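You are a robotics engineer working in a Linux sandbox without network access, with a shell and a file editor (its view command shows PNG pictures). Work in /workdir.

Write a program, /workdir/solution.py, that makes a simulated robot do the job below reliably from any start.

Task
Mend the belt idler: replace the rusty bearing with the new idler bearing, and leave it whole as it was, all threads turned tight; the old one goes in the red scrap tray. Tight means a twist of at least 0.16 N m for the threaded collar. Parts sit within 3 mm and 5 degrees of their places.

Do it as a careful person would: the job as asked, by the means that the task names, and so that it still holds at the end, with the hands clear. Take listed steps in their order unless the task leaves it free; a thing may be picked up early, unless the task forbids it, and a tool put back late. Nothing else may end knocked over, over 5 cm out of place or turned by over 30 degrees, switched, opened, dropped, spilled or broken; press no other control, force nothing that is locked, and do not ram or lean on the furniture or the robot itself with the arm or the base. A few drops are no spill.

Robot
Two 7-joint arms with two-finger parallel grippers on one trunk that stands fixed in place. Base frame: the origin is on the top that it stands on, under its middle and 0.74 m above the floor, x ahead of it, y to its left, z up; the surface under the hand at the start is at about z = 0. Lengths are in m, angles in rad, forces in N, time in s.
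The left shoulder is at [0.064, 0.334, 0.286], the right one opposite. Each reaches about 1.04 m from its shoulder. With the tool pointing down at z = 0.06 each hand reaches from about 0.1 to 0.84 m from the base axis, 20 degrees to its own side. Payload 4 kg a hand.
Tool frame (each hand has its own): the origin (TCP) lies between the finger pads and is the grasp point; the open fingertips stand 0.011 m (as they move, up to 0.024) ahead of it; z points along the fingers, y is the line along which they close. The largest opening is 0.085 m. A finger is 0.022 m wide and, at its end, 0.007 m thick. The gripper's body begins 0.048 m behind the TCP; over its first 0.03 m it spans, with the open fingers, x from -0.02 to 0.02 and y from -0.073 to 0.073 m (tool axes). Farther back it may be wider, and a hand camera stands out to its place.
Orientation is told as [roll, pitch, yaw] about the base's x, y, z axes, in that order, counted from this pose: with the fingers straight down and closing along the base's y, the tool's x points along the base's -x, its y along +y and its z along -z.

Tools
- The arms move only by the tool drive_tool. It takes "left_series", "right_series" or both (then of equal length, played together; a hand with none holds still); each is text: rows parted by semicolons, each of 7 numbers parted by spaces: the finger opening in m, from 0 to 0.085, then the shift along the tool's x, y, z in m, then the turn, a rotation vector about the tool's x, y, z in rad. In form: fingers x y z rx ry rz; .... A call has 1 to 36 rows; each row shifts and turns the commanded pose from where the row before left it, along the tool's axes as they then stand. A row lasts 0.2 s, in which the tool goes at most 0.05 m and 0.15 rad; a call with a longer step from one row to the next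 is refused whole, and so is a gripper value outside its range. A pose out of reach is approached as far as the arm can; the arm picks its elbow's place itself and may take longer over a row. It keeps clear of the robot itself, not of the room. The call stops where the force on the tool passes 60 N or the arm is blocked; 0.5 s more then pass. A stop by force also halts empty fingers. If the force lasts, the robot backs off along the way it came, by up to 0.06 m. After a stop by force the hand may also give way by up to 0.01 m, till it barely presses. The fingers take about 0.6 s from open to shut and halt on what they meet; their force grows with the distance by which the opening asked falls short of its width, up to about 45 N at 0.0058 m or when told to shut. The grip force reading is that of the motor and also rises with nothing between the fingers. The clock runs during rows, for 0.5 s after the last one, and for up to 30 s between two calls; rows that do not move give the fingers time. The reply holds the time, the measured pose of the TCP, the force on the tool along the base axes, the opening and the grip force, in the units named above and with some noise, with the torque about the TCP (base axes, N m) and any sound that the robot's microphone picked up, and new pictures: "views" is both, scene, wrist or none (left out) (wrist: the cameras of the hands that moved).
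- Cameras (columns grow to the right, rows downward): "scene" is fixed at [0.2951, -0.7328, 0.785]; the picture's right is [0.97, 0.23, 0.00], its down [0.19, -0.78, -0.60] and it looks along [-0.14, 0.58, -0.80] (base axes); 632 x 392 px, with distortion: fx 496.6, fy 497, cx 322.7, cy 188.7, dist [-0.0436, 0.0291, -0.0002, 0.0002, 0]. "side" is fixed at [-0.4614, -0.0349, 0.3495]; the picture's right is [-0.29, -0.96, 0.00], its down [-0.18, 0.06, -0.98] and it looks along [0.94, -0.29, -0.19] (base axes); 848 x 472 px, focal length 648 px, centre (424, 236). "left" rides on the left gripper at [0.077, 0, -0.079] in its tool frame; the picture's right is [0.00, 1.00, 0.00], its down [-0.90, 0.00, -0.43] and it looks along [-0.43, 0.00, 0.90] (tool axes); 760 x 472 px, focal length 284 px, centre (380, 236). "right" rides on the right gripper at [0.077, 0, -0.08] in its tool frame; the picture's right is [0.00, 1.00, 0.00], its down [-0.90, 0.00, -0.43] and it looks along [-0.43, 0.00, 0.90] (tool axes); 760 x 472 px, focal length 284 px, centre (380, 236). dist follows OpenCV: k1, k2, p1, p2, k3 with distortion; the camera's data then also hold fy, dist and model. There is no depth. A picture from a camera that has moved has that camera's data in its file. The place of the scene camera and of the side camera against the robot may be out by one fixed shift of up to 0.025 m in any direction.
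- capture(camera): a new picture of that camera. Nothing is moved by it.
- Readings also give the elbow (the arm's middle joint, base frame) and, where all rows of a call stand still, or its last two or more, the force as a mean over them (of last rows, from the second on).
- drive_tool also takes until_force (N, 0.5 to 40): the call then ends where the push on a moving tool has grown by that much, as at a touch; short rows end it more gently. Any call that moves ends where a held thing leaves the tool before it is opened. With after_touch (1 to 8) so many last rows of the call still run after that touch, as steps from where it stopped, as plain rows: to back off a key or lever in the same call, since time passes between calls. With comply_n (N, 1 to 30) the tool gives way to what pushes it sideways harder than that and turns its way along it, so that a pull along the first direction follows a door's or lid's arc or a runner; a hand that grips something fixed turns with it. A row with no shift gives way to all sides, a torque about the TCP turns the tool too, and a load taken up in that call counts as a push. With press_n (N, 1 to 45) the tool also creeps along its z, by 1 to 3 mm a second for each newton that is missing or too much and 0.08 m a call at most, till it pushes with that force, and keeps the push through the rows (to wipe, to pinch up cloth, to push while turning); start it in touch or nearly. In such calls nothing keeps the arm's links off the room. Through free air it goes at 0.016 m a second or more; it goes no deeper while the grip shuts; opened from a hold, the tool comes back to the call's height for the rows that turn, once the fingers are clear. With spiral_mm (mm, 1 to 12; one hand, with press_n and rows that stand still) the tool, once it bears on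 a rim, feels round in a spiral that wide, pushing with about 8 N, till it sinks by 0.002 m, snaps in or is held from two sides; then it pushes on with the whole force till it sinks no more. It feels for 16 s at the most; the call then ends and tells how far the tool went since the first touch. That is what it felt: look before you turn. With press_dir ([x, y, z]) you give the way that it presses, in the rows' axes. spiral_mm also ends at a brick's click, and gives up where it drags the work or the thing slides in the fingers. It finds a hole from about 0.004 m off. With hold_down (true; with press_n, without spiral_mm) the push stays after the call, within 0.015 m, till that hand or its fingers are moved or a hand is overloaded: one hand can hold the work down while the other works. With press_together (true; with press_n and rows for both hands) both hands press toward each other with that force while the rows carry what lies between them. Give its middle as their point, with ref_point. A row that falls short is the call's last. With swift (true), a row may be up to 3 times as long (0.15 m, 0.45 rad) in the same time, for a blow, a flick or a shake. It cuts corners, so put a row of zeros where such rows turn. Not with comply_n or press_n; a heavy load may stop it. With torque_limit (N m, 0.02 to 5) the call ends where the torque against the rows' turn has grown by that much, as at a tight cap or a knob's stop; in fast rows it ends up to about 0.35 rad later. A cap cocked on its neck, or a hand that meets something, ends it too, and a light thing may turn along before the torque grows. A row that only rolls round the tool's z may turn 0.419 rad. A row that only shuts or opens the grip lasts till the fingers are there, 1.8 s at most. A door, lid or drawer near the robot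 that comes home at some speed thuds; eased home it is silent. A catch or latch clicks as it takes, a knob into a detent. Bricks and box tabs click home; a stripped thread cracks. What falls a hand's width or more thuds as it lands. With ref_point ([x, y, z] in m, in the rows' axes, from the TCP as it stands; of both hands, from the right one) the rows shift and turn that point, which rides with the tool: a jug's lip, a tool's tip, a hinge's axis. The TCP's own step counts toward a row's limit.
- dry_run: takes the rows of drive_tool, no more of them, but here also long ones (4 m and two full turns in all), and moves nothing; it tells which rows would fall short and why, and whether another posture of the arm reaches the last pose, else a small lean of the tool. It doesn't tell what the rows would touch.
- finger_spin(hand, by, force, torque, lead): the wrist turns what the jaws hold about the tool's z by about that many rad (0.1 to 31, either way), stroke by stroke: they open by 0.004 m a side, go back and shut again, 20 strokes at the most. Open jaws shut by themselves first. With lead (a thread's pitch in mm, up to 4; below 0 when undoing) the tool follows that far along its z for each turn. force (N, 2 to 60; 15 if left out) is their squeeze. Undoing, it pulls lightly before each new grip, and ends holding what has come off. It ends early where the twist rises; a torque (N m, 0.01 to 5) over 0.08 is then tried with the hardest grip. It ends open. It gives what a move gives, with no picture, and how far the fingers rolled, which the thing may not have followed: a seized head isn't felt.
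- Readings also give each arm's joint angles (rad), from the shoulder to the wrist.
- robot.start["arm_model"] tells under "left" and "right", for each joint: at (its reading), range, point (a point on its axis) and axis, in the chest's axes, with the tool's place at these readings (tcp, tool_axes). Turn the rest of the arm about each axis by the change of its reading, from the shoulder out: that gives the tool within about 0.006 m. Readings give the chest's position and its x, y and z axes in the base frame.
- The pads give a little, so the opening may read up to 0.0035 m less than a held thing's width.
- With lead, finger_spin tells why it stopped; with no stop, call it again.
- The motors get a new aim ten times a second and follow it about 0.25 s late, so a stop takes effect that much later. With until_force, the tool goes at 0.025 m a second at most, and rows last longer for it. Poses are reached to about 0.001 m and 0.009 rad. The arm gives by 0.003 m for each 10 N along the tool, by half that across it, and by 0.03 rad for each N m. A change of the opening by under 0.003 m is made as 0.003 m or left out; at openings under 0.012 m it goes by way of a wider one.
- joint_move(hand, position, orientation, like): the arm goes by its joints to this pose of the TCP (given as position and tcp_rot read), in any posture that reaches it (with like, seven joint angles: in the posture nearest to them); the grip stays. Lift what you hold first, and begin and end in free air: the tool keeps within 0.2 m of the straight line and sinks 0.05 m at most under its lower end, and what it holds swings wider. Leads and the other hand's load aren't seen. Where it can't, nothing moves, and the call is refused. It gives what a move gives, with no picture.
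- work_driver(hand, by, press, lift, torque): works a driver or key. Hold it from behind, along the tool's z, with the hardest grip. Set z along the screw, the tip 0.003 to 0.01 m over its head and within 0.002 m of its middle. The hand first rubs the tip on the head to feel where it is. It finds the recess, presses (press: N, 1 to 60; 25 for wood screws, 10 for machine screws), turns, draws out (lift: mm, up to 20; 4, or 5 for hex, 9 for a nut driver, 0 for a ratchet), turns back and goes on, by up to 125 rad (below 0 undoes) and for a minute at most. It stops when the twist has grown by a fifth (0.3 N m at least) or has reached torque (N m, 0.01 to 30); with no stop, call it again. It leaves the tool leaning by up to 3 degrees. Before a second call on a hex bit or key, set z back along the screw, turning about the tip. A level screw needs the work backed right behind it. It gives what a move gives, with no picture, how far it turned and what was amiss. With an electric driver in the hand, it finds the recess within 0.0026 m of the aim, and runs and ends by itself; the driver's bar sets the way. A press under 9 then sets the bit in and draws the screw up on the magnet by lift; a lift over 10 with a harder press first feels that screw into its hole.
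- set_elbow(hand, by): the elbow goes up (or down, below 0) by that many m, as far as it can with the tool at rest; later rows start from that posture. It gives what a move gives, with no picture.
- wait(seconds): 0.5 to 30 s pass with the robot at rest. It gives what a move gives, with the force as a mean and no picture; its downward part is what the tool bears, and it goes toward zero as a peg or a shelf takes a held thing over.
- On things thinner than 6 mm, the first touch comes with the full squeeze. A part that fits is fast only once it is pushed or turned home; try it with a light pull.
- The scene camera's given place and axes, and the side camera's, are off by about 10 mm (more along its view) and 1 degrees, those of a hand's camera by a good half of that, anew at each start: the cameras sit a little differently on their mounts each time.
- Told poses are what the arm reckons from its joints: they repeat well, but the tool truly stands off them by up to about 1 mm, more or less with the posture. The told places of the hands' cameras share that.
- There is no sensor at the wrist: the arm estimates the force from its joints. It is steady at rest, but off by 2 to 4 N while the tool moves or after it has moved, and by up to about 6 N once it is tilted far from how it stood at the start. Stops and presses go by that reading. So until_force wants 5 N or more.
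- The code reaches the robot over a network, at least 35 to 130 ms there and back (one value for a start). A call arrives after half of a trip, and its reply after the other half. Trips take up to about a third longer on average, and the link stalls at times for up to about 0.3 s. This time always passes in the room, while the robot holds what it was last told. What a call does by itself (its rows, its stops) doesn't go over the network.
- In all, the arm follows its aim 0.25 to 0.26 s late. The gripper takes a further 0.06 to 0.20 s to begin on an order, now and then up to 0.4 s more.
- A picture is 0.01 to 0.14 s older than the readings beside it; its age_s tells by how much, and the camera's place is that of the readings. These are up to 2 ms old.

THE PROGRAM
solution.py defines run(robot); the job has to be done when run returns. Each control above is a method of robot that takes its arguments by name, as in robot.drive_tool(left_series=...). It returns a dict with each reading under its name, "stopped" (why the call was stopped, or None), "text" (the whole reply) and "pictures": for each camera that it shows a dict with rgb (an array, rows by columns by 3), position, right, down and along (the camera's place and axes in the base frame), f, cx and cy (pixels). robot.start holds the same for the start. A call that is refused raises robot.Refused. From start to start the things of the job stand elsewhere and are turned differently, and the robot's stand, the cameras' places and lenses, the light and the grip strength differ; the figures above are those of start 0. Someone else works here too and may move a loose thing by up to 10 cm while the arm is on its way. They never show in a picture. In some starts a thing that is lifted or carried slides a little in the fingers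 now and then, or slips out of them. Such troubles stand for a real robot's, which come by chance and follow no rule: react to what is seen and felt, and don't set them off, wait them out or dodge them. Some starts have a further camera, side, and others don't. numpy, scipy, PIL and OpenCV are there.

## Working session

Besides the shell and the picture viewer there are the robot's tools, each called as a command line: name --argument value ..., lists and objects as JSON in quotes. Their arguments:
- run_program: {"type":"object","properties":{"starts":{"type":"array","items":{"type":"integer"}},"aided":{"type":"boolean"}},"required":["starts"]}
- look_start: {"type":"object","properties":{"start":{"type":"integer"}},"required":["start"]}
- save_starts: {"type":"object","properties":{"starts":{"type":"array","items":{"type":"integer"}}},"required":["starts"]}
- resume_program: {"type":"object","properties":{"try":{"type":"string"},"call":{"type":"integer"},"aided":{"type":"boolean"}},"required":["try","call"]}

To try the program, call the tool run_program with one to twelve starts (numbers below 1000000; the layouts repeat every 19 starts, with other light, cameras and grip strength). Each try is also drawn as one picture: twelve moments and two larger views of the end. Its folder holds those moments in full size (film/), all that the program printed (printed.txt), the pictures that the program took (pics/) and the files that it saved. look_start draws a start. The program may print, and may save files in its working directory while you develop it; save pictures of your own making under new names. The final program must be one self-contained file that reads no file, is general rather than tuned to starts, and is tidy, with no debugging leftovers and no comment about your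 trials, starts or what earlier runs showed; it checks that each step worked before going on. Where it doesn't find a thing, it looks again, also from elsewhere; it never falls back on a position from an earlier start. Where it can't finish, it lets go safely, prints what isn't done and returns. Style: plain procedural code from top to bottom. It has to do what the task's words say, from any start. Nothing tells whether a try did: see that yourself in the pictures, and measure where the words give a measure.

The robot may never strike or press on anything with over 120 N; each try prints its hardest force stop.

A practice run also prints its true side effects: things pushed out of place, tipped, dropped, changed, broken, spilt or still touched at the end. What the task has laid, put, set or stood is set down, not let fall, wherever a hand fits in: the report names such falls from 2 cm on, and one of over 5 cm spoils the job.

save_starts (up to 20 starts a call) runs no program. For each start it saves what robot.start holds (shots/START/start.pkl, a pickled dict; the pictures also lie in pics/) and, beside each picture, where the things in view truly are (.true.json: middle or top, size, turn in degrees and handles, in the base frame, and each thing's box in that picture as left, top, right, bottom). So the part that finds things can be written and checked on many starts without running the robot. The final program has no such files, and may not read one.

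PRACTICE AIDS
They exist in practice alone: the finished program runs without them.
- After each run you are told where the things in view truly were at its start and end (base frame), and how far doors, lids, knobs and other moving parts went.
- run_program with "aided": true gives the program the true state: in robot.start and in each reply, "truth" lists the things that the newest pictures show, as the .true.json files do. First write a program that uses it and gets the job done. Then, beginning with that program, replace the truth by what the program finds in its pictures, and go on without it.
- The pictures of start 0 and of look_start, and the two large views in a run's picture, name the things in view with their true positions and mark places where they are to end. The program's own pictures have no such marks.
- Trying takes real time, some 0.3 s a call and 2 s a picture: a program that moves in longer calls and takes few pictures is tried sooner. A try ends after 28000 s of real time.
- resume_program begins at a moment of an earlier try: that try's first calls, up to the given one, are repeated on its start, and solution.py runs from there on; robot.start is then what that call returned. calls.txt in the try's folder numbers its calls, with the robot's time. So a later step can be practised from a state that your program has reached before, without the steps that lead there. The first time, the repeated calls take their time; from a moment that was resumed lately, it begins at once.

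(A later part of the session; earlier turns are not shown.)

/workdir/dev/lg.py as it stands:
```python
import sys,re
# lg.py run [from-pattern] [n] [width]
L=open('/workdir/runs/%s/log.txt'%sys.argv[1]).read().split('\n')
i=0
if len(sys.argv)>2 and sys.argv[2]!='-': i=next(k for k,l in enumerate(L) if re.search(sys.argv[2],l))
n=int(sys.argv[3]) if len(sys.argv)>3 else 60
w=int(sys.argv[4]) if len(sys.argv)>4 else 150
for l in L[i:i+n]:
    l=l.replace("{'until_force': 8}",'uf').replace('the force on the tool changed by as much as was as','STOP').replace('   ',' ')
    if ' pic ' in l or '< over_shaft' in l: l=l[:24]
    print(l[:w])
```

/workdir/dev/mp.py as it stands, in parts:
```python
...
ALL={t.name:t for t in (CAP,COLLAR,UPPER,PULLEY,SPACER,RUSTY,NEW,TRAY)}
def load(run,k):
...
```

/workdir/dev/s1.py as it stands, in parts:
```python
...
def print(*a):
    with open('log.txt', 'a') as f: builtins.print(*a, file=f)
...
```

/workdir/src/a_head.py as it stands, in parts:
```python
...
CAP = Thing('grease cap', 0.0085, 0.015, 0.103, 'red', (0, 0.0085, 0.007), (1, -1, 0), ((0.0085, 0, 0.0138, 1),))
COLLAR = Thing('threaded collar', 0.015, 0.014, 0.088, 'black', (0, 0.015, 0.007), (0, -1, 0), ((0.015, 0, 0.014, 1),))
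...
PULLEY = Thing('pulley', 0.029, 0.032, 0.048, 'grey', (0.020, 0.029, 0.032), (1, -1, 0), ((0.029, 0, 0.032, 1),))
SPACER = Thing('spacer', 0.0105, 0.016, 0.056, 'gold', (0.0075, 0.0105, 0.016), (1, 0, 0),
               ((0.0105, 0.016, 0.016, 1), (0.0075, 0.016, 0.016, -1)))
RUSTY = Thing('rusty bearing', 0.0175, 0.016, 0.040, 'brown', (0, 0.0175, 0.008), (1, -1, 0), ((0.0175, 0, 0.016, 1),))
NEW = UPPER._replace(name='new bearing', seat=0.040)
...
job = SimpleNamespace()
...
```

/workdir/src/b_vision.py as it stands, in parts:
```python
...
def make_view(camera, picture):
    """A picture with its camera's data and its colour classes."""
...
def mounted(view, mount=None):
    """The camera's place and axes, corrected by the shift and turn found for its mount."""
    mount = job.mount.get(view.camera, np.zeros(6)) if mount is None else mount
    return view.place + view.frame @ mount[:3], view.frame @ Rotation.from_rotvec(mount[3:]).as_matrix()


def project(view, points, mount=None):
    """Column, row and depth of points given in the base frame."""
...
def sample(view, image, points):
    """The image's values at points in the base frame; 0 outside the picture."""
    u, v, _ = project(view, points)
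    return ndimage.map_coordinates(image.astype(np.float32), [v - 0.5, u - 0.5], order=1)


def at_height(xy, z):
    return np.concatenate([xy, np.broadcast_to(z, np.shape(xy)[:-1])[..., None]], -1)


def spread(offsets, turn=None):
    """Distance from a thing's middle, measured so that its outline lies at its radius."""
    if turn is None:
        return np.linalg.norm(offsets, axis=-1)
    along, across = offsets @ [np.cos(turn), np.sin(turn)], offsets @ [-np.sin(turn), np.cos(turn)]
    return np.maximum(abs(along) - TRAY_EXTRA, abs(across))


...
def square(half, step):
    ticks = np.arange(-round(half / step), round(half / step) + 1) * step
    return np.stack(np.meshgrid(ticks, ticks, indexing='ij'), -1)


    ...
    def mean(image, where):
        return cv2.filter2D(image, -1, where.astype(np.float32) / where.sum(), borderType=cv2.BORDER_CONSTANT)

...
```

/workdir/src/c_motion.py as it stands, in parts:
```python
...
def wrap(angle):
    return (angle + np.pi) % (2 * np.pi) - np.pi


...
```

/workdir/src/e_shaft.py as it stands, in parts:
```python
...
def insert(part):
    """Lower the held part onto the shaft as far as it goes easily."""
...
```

run_program --starts '[50,46,40,41,42,55]' --aided true

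```text
start 50: the program ran to its end; ended at 550 s after 354 calls; force stops 0; side effects: none; picture: runs/023_start50/film.png
truly, at the start (base frame, m): idler bearing middle [0.108, -0.093, 0.008], turned -114.0 degrees; idler pulley middle [0.18, -0.04, 0.064], turned -90.0 degrees; idler bearing middle [0.18, -0.04, 0.08], turned -90.0 degrees; threaded collar middle [0.18, -0.04, 0.095], turned -90.0 degrees; grease cap middle [0.18, -0.04, 0.111], turned -90.0 degrees; rusty bearing middle [0.18, -0.04, 0.048], turned -90.0 degrees; red scrap tray top [0.3, -0.082, 0.004], turned 55.0 degrees; leaflet middle [0.509, -0.069, 0.133], turned -89.0 degrees; scrap tray middle [0.3, -0.082, 0.014], turned 55.0 degrees
truly, at the end (base frame, m): idler bearing middle [0.28, -0.226, 0.018], turned -107.0 degrees; bearing spacer middle [0.172, -0.128, 0.011], turned -63.0 degrees; idler pulley middle [0.093, -0.092, 0.028], turned -46.0 degrees; idler bearing middle [0.081, -0.103, 0.029], turned -46.0 degrees; threaded collar middle [0.211, -0.18, 0.015], turned -100.0 degrees; grease cap middle [0.027, -0.109, 0.009], turned -108.0 degrees; rusty bearing middle [0.297, -0.08, 0.012], turned -74.0 degrees; red scrap tray top [0.3, -0.082, 0.004], turned 55.0 degrees; scrap tray middle [0.3, -0.082, 0.014], turned 55.0 degrees; leaflet middle [0.509, -0.069, 0.133], turned -89.0 degrees

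start 46: the program ran to its end; ended at 552 s after 365 calls; force stops 0; side effects: none; picture: runs/023_start46/film.png
truly, at the start (base frame, m): idler bearing middle [0.279, 0.104, 0.008], turned 141.0 degrees; idler pulley middle [0.18, 0.06, 0.064], turned -90.0 degrees; idler bearing middle [0.18, 0.06, 0.08], turned -90.0 degrees; threaded collar middle [0.18, 0.06, 0.095], turned -90.0 degrees; grease cap middle [0.18, 0.06, 0.111], turned -90.0 degrees; red scrap tray top [0.245, -0.136, 0.004], turned 20.0 degrees; leaflet middle [0.484, 0.135, 0.133], turned -92.0 degrees; scrap tray middle [0.245, -0.136, 0.014], turned 20.0 degrees
truly, at the end (base frame, m): idler bearing middle [0.256, 0.045, 0.018], turned -167.0 degrees; bearing spacer middle [0.219, -0.011, 0.01], turned -154.0 degrees; idler pulley middle [0.064, 0.127, 0.028], turned -130.0 degrees; idler bearing middle [0.052, 0.138, 0.028], turned -129.0 degrees; threaded collar middle [0.305, -0.004, 0.015], turned -151.0 degrees; grease cap middle [0.139, -0.012, 0.009], turned 63.0 degrees; rusty bearing middle [0.245, -0.132, 0.012], turned -82.0 degrees; red scrap tray top [0.245, -0.136, 0.004], turned 20.0 degrees; scrap tray middle [0.245, -0.136, 0.014], turned 20.0 degrees; leaflet middle [0.484, 0.135, 0.133], turned -92.0 degrees

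start 40: the program ran to its end; ended at 588 s after 417 calls; force stops 0; side effects: none; picture: runs/023_start40/film.png
truly, at the start (base frame, m): idler bearing middle [0.185, 0.092, 0.008], turned -72.0 degrees; idler pulley middle [0.18, 0.16, 0.064], turned -90.0 degrees; idler bearing middle [0.18, 0.16, 0.08], turned -90.0 degrees; threaded collar middle [0.18, 0.16, 0.095], turned -90.0 degrees; grease cap middle [0.18, 0.16, 0.111], turned -90.0 degrees; red scrap tray top [0.163, -0.078, 0.004], turned 110.0 degrees; leaflet middle [0.462, 0.213, 0.133], turned -81.0 degrees; scrap tray middle [0.163, -0.078, 0.014], turned 110.0 degrees
truly, at the end (base frame, m): idler bearing middle [0.036, 0.117, 0.018], turned -46.0 degrees; bearing spacer middle [0.28, 0.215, 0.011], turned -175.0 degrees; idler pulley middle [0.263, 0.072, 0.028], turned -167.0 degrees; idler bearing middle [0.266, 0.057, 0.028], turned -167.0 degrees; threaded collar middle [0.114, 0.056, 0.015], turned 68.0 degrees; grease cap middle [0.109, 0.133, 0.009], turned -151.0 degrees; rusty bearing middle [0.163, -0.074, 0.012], turned -127.0 degrees; red scrap tray top [0.163, -0.078, 0.004], turned 110.0 degrees; leaflet middle [0.462, 0.213, 0.133], turned -81.0 degrees; scrap tray middle [0.163, -0.078, 0.014], turned 110.0 degrees

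start 41: the program ran to its end; ended at 569 s after 383 calls; force stops 0; side effects: none; picture: runs/023_start41/film.png
truly, at the start (base frame, m): idler bearing middle [0.108, 0.06, 0.008], turned 18.0 degrees; idler pulley middle [0.18, 0.16, 0.064], turned -90.0 degrees; idler bearing middle [0.18, 0.16, 0.08], turned -90.0 degrees; threaded collar middle [0.18, 0.16, 0.095], turned -90.0 degrees; grease cap middle [0.18, 0.16, 0.111], turned -90.0 degrees; rusty bearing middle [0.18, 0.16, 0.048], turned -90.0 degrees; red scrap tray top [0.13, -0.12, 0.004], turned -90.0 degrees; leaflet middle [0.509, 0.075, 0.133], turned -92.0 degrees; scrap tray middle [0.13, -0.12, 0.014], turned -90.0 degrees
truly, at the end (base frame, m): idler bearing middle [0.034, 0.124, 0.018], turned 132.0 degrees; bearing spacer middle [0.112, 0.127, 0.011], turned -148.0 degrees; idler pulley middle [0.294, 0.182, 0.028], turned 1.0 degrees; idler bearing middle [0.294, 0.166, 0.028], turned 1.0 degrees; threaded collar middle [0.25, 0.107, 0.015], turned 15.0 degrees; grease cap middle [0.181, 0.076, 0.009], turned 35.0 degrees; rusty bearing middle [0.24, 0.021, 0.008], turned -106.0 degrees; red scrap tray top [0.13, -0.12, 0.004], turned -90.0 degrees; leaflet middle [0.509, 0.075, 0.133], turned -92.0 degrees; scrap tray middle [0.13, -0.12, 0.014], turned -90.0 degrees

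start 42: the program ran to its end; ended at 604 s after 453 calls; force stops 0; side effects: none; picture: runs/023_start42/film.png
truly, at the start (base frame, m): idler bearing middle [0.39, -0.238, 0.008], turned -131.0 degrees; idler pulley middle [0.226, -0.255, 0.064], turned -45.0 degrees; idler bearing middle [0.226, -0.255, 0.08], turned -45.0 degrees; threaded collar middle [0.226, -0.255, 0.095], turned -45.0 degrees; grease cap middle [0.226, -0.255, 0.111], turned -45.0 degrees; red scrap tray top [0.389, -0.488, 0.004], turned -45.0 degrees; scrap tray middle [0.389, -0.488, 0.014], turned -45.0 degrees; leaflet middle [0.511, -0.129, 0.133], turned -39.0 degrees
truly, at the end (base frame, m): idler bearing middle [0.205, 0.041, 0.018], turned -179.0 degrees; bearing spacer middle [0.333, -0.29, 0.01], turned -144.0 degrees; idler pulley middle [0.274, -0.149, 0.028], turned 50.0 degrees; idler bearing middle [0.262, -0.139, 0.028], turned 50.0 degrees; threaded collar middle [0.222, -0.055, 0.015], turned -67.0 degrees; grease cap middle [0.147, -0.078, 0.008], turned 155.0 degrees; rusty bearing middle [0.336, -0.23, 0.008], turned -17.0 degrees; red scrap tray top [0.389, -0.488, 0.004], turned -45.0 degrees; leaflet middle [0.511, -0.129, 0.133], turned -39.0 degrees; scrap tray middle [0.389, -0.488, 0.014], turned -45.0 degrees

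start 55: the program ran to its end; ended at 549 s after 363 calls; force stops 0; side effects: none; picture: runs/023_start55/film.png
truly, at the start (base frame, m): idler bearing middle [0.146, 0.006, 0.008], turned -116.0 degrees; idler pulley middle [0.18, 0.06, 0.064], turned -90.0 degrees; idler bearing middle [0.18, 0.06, 0.08], turned -90.0 degrees; threaded collar middle [0.18, 0.06, 0.095], turned -90.0 degrees; grease cap middle [0.18, 0.06, 0.111], turned -90.0 degrees; red scrap tray top [0.317, -0.11, 0.004], turned 97.0 degrees; leaflet middle [0.501, 0.062, 0.133], turned -87.0 degrees; scrap tray middle [0.317, -0.11, 0.014], turned 97.0 degrees
truly, at the end (base frame, m): idler bearing middle [0.274, 0.206, 0.018], turned -97.0 degrees; bearing spacer middle [0.162, -0.071, 0.011], turned 43.0 degrees; idler pulley middle [0.294, 0.103, 0.028], turned 12.0 degrees; idler bearing middle [0.297, 0.087, 0.028], turned 12.0 degrees; threaded collar middle [0.092, 0.099, 0.015], turned 47.0 degrees; grease cap middle [0.282, 0.02, 0.009], turned -161.0 degrees; rusty bearing middle [0.317, -0.117, 0.012], turned -13.0 degrees; red scrap tray top [0.317, -0.11, 0.004], turned 97.0 degrees; leaflet middle [0.501, 0.062, 0.133], turned -87.0 degrees; scrap tray middle [0.317, -0.11, 0.014], turned 97.0 degrees
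```

```bash
cd /workdir; cat > dev/lie.py <<'EOF'
import sys,glob,re,ast; sys.path.insert(0,'/workdir/dev')
from mp import *
def cases(pattern='023*'):
    for f in sorted(glob.glob('/workdir/runs/%s/log.txt'%pattern)):
        run=f.split('/')[-2]
        for l in open(f):
            m=re.match(r'\s*EXP (\w+) ([a-z ]+) (\d+) (\(.*\))',l)
            if m: yield run,m[1],ALL[m[2]],int(m[3]),ast.literal_eval(m[4])
if __name__=='__main__':
    rows={};cache={}
    for run,tag,part,n,(c,yaw,tilt) in cases(*sys.argv[1:]):
        V=cache.setdefault(run,pickle.load(open('/workdir/runs/%s/views.pkl'%run,'rb')))
        for p in V[n-3:n]:
            job.mount=p['mount']; rgb=cv2.imdecode(p['rgb'],1); v=make_view(p['hand'],dict(p,rgb=rgb))
            u,w,d=project(v,np.array(c)); h=int(max(0.03,1.6*part.radius)*284/d)
            rows.setdefault(run,[]).append(cv2.resize(cv2.getRectSubPix(rgb,(2*h,2*h),(float(u),float(w))),(104,104),interpolation=cv2.INTER_CUBIC))
    W=max(len(r) for r in rows.values())
    cv2.imwrite('/workdir/view/lie.png',np.vstack([np.hstack(r+[r[0]*0]*(W-len(r))) for r in rows.values()])[:,:,::-1])
EOF
python3 dev/lie.py
```

```text
(no output)
```

View /workdir/view/lie.png

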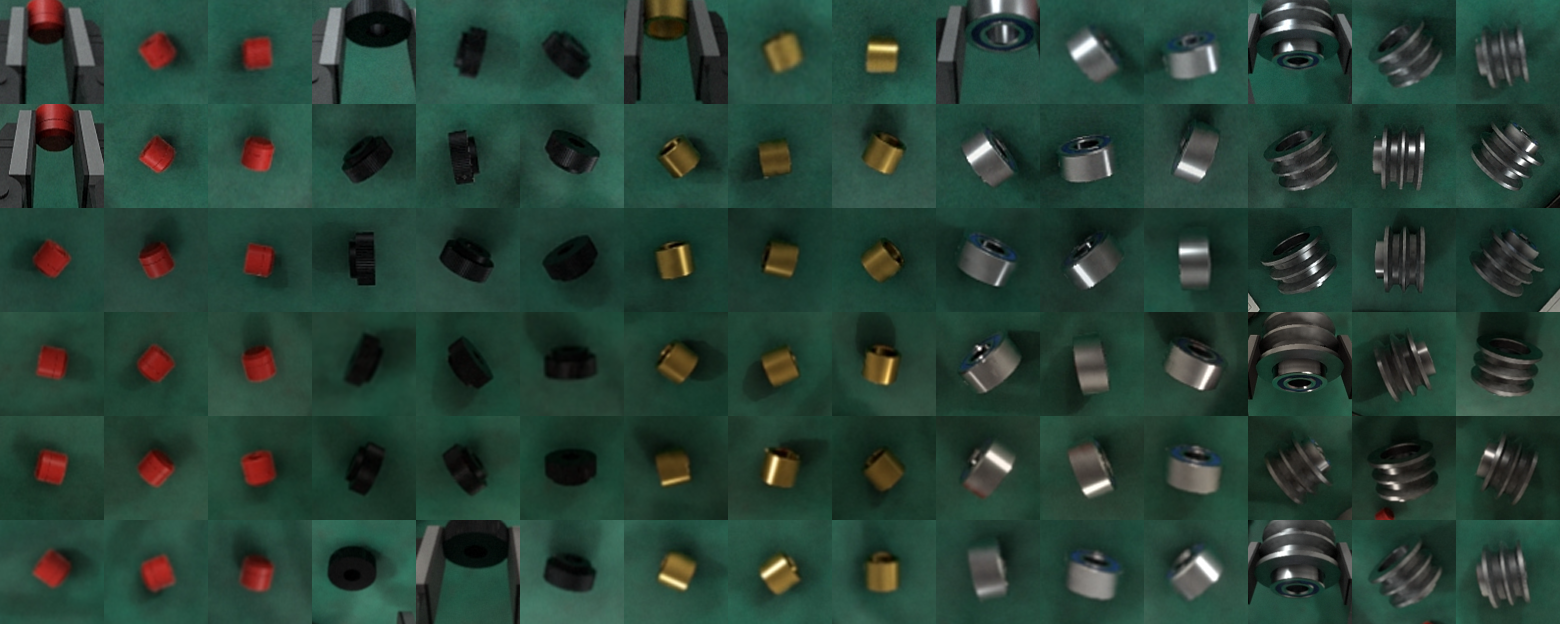

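```bash
cd /workdir; python3 dev/lg.py 023_start50 'EXP tipped' 14 200;  python3 dev/lg.py 023_start55 'EXP tipped threaded' 16 200; grep -h 'EXP tipped' runs/023*/log.txt | awk '{print $(NF-2)}' | sort | uniq -c
```

```text
EXP tipped grease cap lean -0.35 yaw -17
#213 l t339 32.2 -108.3 150.4 y1.50 l0.00 w3.1 F 2 0 -1 T-0.03 o84.8/0  
#214 l t340 32.0 -107.6 149.5 y1.50 l0.00 w3.1 F 2 0 -1 T-0.03 o84.8/0  
#215 pic 18 idl(108 -93 
#217 l t344 32.3 -108.0 149.8 y-2.73 l-0.01 w4.8 F 1 1 0 T-0.13 o84.8/0  
#218 l t345 32.4 -108.0 149.6 y-2.73 l-0.01 w4.8 F 1 1 0 T-0.14 o84.8/0  
#219 pic 19 idl(108 -93 
#221 l t353 31.6 -107.4 149.8 y-0.54 l-0.01 w1.4 F 1 1 -0 T-0.02 o84.8/0  
#222 l t353 32.0 -108.5 149.3 y-0.54 l0.00 w1.4 F 2 1 0 T-0.04 o84.8/0  
#223 pic 20 idl(108 -93 
EXP lying grease cap 21 ([0.027, -0.109, 0.009], -108.0, 90)
> take collar
  > hover left collar [0.2200 -0.1920] -0.3500
  #225 l t359 221.6 -197.7 68.9 y1.85 l-0.35 w3.1 F 0 0 -2 T0.14 o46.0/0  
EXP tipped threaded collar lean -0.35 yaw 138
#242 dry: right hand would fall short: row 6, 7, 8, 9, 10, 11, 12, 13 (row 6: the arm would meet the robot's body; short by 0.002 m and 0.27
#243 r t395 74.0 105.2 65.6 y2.42 l1.00 w0.3 F -1 5 -0 T-0.13 o45.6/0 {'hand': 'right', 'by': 0.2} 
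#244 dry: right hand would fall short: row 6, 7, 8, 9, 10, 11, 12, 13 (row 6: the arm would meet the robot's body; short by 0.002 m and 0.27
#245 dry: right hand would fall short: row 3, 4, 5, 6, 7, 8, 9, 10, 11, 12, 13 (row 3: the arm would meet the robot's body; short by 0.022 m
#247 r t396 74.0 105.2 65.5 y2.42 l1.00 w0.3 F -2 5 0 T0.01 o85.2/0  the arm was blocked (arm near the robot's body); t  
#248 r t397 74.0 105.3 65.7 y2.42 l1.00 w0.3 F -2 5 0 T0.00 o85.2/0 {'hand': 'right', 'by': 0.2} 
#249 dry: right hand would fall short: row 2, 3, 4, 5, 6, 7, 8, 9, 10, 11, 12, 13 (row 2: the arm would meet the robot's body; short by 0.01
#250 dry: right hand would fall short: row 3, 4, 5, 6, 7, 8, 9, 10, 11, 12, 13, 14 (row 3: the arm would meet the robot's body; short by 0.0
#251 r t398 74.0 105.2 65.6 y2.42 l1.00 w0.3 F -2 5 0 T0.00 o85.2/0 {'hand': 'right', 'by': 0.2} 
#252 dry: right hand would fall short: row 3, 4, 5, 6, 7, 8, 9, 10, 11, 12, 13, 14 (row 3: the arm would meet the robot's body; short by 0.0
#253 dry: right hand would fall short: row 3, 4, 5, 6, 7, 8, 9, 10, 11, 12, 13, 14 (row 3: the arm would meet the robot's body; short by 0.0
#254 dry: right hand would fall short: row 5, 6, 7, 8, 9, 10, 11, 12, 13, 14 (row 5: the arm would meet the robot's body; short by 0.007 m a
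#255 dry: right hand would fall short: row 2, 3, 4, 5, 6, 7, 8, 9, 10, 11, 12, 13, 14 (row 2: the arm would meet the robot's body; short by 
#257 r t402 84.0 95.5 149.5 y2.63 l-0.00 w0.9 F -1 -0 -0 T0.00 o85.2/0  
#258 r t403 83.4 96.6 150.7 y2.62 l-0.00 w0.9 F -1 -1 -1 T0.00 o85.2/0  
     30 -0.35
```

```bash
cd /workdir; cat > dev/pose.py <<'EOF'
import sys; sys.path.insert(0,'/workdir/dev')
from lie import *
BODY={CAP:((0.0085,0,0.015),),COLLAR:((0.010,0,0.004),(0.015,0.004,0.014)),PULLEY:((0.028,0,0.032),(0.0175,0.032,0.040)),
      SPACER:((0.0105,0,0.016),),NEW:((0.0175,0,0.016),),RUSTY:((0.0175,0,0.016),)}
def evidence(view, part):
    """Positive where the picture has the part's colours, negative where it shows the bench or the tray."""
    c = view.colours
    own = c['grey'] | c['blue'] if part.colour in ('grey', 'blue') else c[part.colour]
    return np.where(own, 1.0, np.where(c['green'] | c['red'], -1.0, 0.3))

def pose_of(part, views, xy, debug=False):
    step, z = 0.0005, 0.01
    plane = square(part.radius + 0.05, step) + xy
    images = [sample(view, evidence(view, part), at_height(plane, z)) for view in views]
    ring = np.exp(2j * np.pi * np.arange(32) / 32)
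    body = BODY[part]
    length = body[-1][2]
    rated = []
    for up in [(0, 0, 1), (0, 0, -1), *((way.real, way.imag, 0) for way in ring)]:
        up = np.array(up, float)
        across = np.cross(up, [0, 0, 1]) if up[2] == 0 else np.array([1.0, 0, 0])
        rim = np.outer(ring.real, across) + np.outer(ring.imag, np.cross(up, across))
        middle = np.append(xy, length / 2 if up[2] else part.radius)
        score = 0
        for view, image in zip(views, images):
            eye, shadow = mounted(view)[0], np.zeros_like(image)
            for radius, low, high in body:
                points = middle + np.concatenate([radius * rim + (end - length / 2) * up for end in (low, high)])
                cells = ((eye + (points - eye) * (z - eye[2]) / (points[:, 2:] - eye[2]))[:, :2] - plane[0, 0]) / step
                cv2.fillConvexPoly(shadow, cv2.convexHull(np.int32(16 * cells[:, ::-1])), 1, shift=4)
            score = score + cv2.filter2D(image, -1, shadow, borderType=cv2.BORDER_CONSTANT)
        score = np.where(spread(plane - xy) < 0.02, score, -1e9)
        cell = np.unravel_index(np.argmax(score), score.shape)
        rated.append((score[cell], plane[cell], up))
    if debug: return rated
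    return max(rated, key=lambda entry: entry[0])[1:]
if __name__=='__main__':
    import time
    cache={}; rng=np.random.default_rng(0)
    for run,tag,part,n,(c,yaw,tilt) in sorted(cases(*sys.argv[1:]),key=lambda e:e[2].name):
        V=cache.setdefault(run,pickle.load(open('/workdir/runs/%s/views.pkl'%run,'rb')))
        job.mount=V[n-1]['mount']
        views=[make_view(p['hand'],dict(p,rgb=cv2.imdecode(p['rgb'],1))) for p in V[n-3:n] if not p['held']]
        t=time.time(); R=pose_of(part,views,np.array(c[:2])+rng.uniform(-.005,.005,2),True)
        s,xy,up=max(R,key=lambda e:e[0]); opp=next(r[0] for r in R if np.allclose(r[2],-up,atol=1e-6))
        print(run[-2:],part.name[:8],len(views),'err %4.1f mm'%(1000*spread(xy-c[:2])),'dir %4.0f'%np.degrees(wrap(np.arctan2(up[1],up[0])-np.radians(yaw-90))) if up[2]==0 else up,'opp %.2f up %.2f down %.2f'%(opp/s,R[0][0]/s,R[1][0]/s),'%.1fs'%(time.time()-t))
EOF
python3 dev/pose.py
```

```text
40 grease c 2 err  1.9 mm dir  -85 opp 1.00 up 0.98 down 0.98 0.5s
41 grease c 2 err  1.4 mm dir  179 opp 1.00 up 0.96 down 0.96 0.6s
42 grease c 3 err  0.4 mm dir    2 opp 1.00 up 0.96 down 0.96 1.2s
46 grease c 3 err  0.3 mm dir  173 opp 1.00 up 0.98 down 0.98 1.1s
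50 grease c 3 err  0.5 mm dir   -5 opp 1.00 up 0.97 down 0.97 0.7s
55 grease c 3 err  1.9 mm dir    3 opp 1.00 up 0.98 down 0.98 0.7s
40 new bear 2 err  1.6 mm dir  170 opp 1.00 up 0.31 down 0.31 0.7s
41 new bear 3 err  1.3 mm dir    3 opp 1.00 up 0.27 down 0.27 1.0s
42 new bear 3 err  1.0 mm dir   -1 opp 1.00 up 0.14 down 0.14 1.0s
46 new bear 3 err  0.5 mm dir   -2 opp 1.00 up 0.34 down 0.34 1.0s
50 new bear 3 err  0.8 mm dir   -5 opp 1.00 up 0.41 down 0.41 1.1s
55 new bear 3 err  0.9 mm dir   -4 opp 1.00 up 0.40 down 0.40 1.0s
40 pulley 2 err  5.6 mm dir  178 opp 0.83 up 0.73 down 0.57 1.1s
41 pulley 3 err  6.7 mm dir   -1 opp 0.86 up 0.74 down 0.68 1.4s
42 pulley 3 err  3.7 mm dir  175 opp 0.89 up 0.76 down 0.74 1.3s
46 pulley 2 err  4.4 mm dir  -72 opp 0.91 up 0.71 down 0.59 1.0s
50 pulley 3 err  3.8 mm dir    1 opp 0.89 up 0.70 down 0.68 1.3s
55 pulley 2 err  5.8 mm dir   -1 opp 0.86 up 0.77 down 0.66 0.8s
40 spacer 2 err  2.6 mm dir   -5 opp 1.00 up 0.91 down 0.91 0.5s
41 spacer 3 err  2.3 mm dir    2 opp 1.00 up 0.88 down 0.88 0.9s
42 spacer 3 err  0.3 mm dir   -2 opp 1.00 up 0.89 down 0.89 0.9s
46 spacer 3 err  1.3 mm dir   -3 opp 1.00 up 0.93 down 0.93 0.8s
50 spacer 3 err  0.9 mm dir -173 opp 1.00 up 0.92 down 0.92 0.8s
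55 spacer 3 err  1.1 mm dir -178 opp 1.00 up 0.93 down 0.93 0.8s
40 threaded 2 err  4.4 mm dir  180 opp 0.80 up -3.79 down -3.49 0.6s
41 threaded 3 err  1.1 mm dir   -4 opp 0.92 up -1.16 down -1.10 0.9s
42 threaded 3 err  0.8 mm dir   -1 opp 0.88 up -1.41 down -1.30 0.9s
46 threaded 3 err  0.9 mm dir   -7 opp 0.95 up -2.16 down -2.03 0.9s
50 threaded 3 err  2.5 mm dir -170 opp 1.00 up -1.86 down -1.77 0.9s
55 threaded 2 err  5.2 mm dir  178 opp 0.88 up 0.15 down 0.05 0.7s
```

```bash
cd /workdir; cat > dev/ev.py <<'EOF'
import sys; sys.path.insert(0,'/workdir/dev')
from pose import *
rows=[];cache={}
for run,tag,part,n,(c,yaw,tilt) in cases():
    if part.name!=sys.argv[1]: continue
    V=cache.setdefault(run,pickle.load(open('/workdir/runs/%s/views.pkl'%run,'rb')))
    row=[]
    for p in V[n-2:n]:
        job.mount=p['mount']; rgb=cv2.imdecode(p['rgb'],1); v=make_view(p['hand'],dict(p,rgb=rgb))
        u,w,d=project(v,np.array(c)); h=int(max(0.02,1.8*part.radius)*284/d)
        e=np.uint8(127+127*evidence(v,part))[...,None].repeat(3,2)
        for im in (np.uint8(255*(rgb/255)**0.6),e): row.append(cv2.resize(cv2.getRectSubPix(im,(2*h,2*h),(float(u),float(w))),(180,180),interpolation=cv2.INTER_CUBIC))
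        if part is COLLAR: print(run,np.round(v.rgb[int(w)-2:int(w)+3,int(u)-2:int(u)+3].mean((0,1))),np.median(v.rgb[v.colours['green']],0))
    rows.append(np.hstack(row))
cv2.imwrite('/workdir/view/lie.png',np.hstack([np.vstack(rows[:3]),np.vstack(rows[3:6])])[:,:,::-1])
EOF
python3 dev/ev.py 'threaded collar'
```

```text
023_start40 [18. 21. 22.] [41.002007 88.675514 74.62073 ]
023_start40 [13. 16. 17.] [42.056213 91.63181  77.26446 ]
023_start41 [19. 20. 20.] [40.984512 88.53143  73.44065 ]
023_start41 [44. 45. 47.] [41.444183 88.8317   73.60894 ]
023_start42 [13. 14. 14.] [35.962093 73.40076  60.855587]
023_start42 [10. 11. 11.] [29.560308 65.16547  53.486183]
023_start46 [10.  9.  8.] [31.050407 64.23445  49.375137]
023_start46 [13. 13. 11.] [38.307095 70.88688  55.71745 ]
023_start50 [18. 16. 14.] [41.617622 81.44397  63.157738]
023_start50 [ 8. 11.  8.] [32.765182 67.55998  51.571182]
023_start55 [37. 76. 61.] [44.34075 86.96402 70.57234]
023_start55 [7. 8. 7.] [52.488132 99.204834 82.293846]
```

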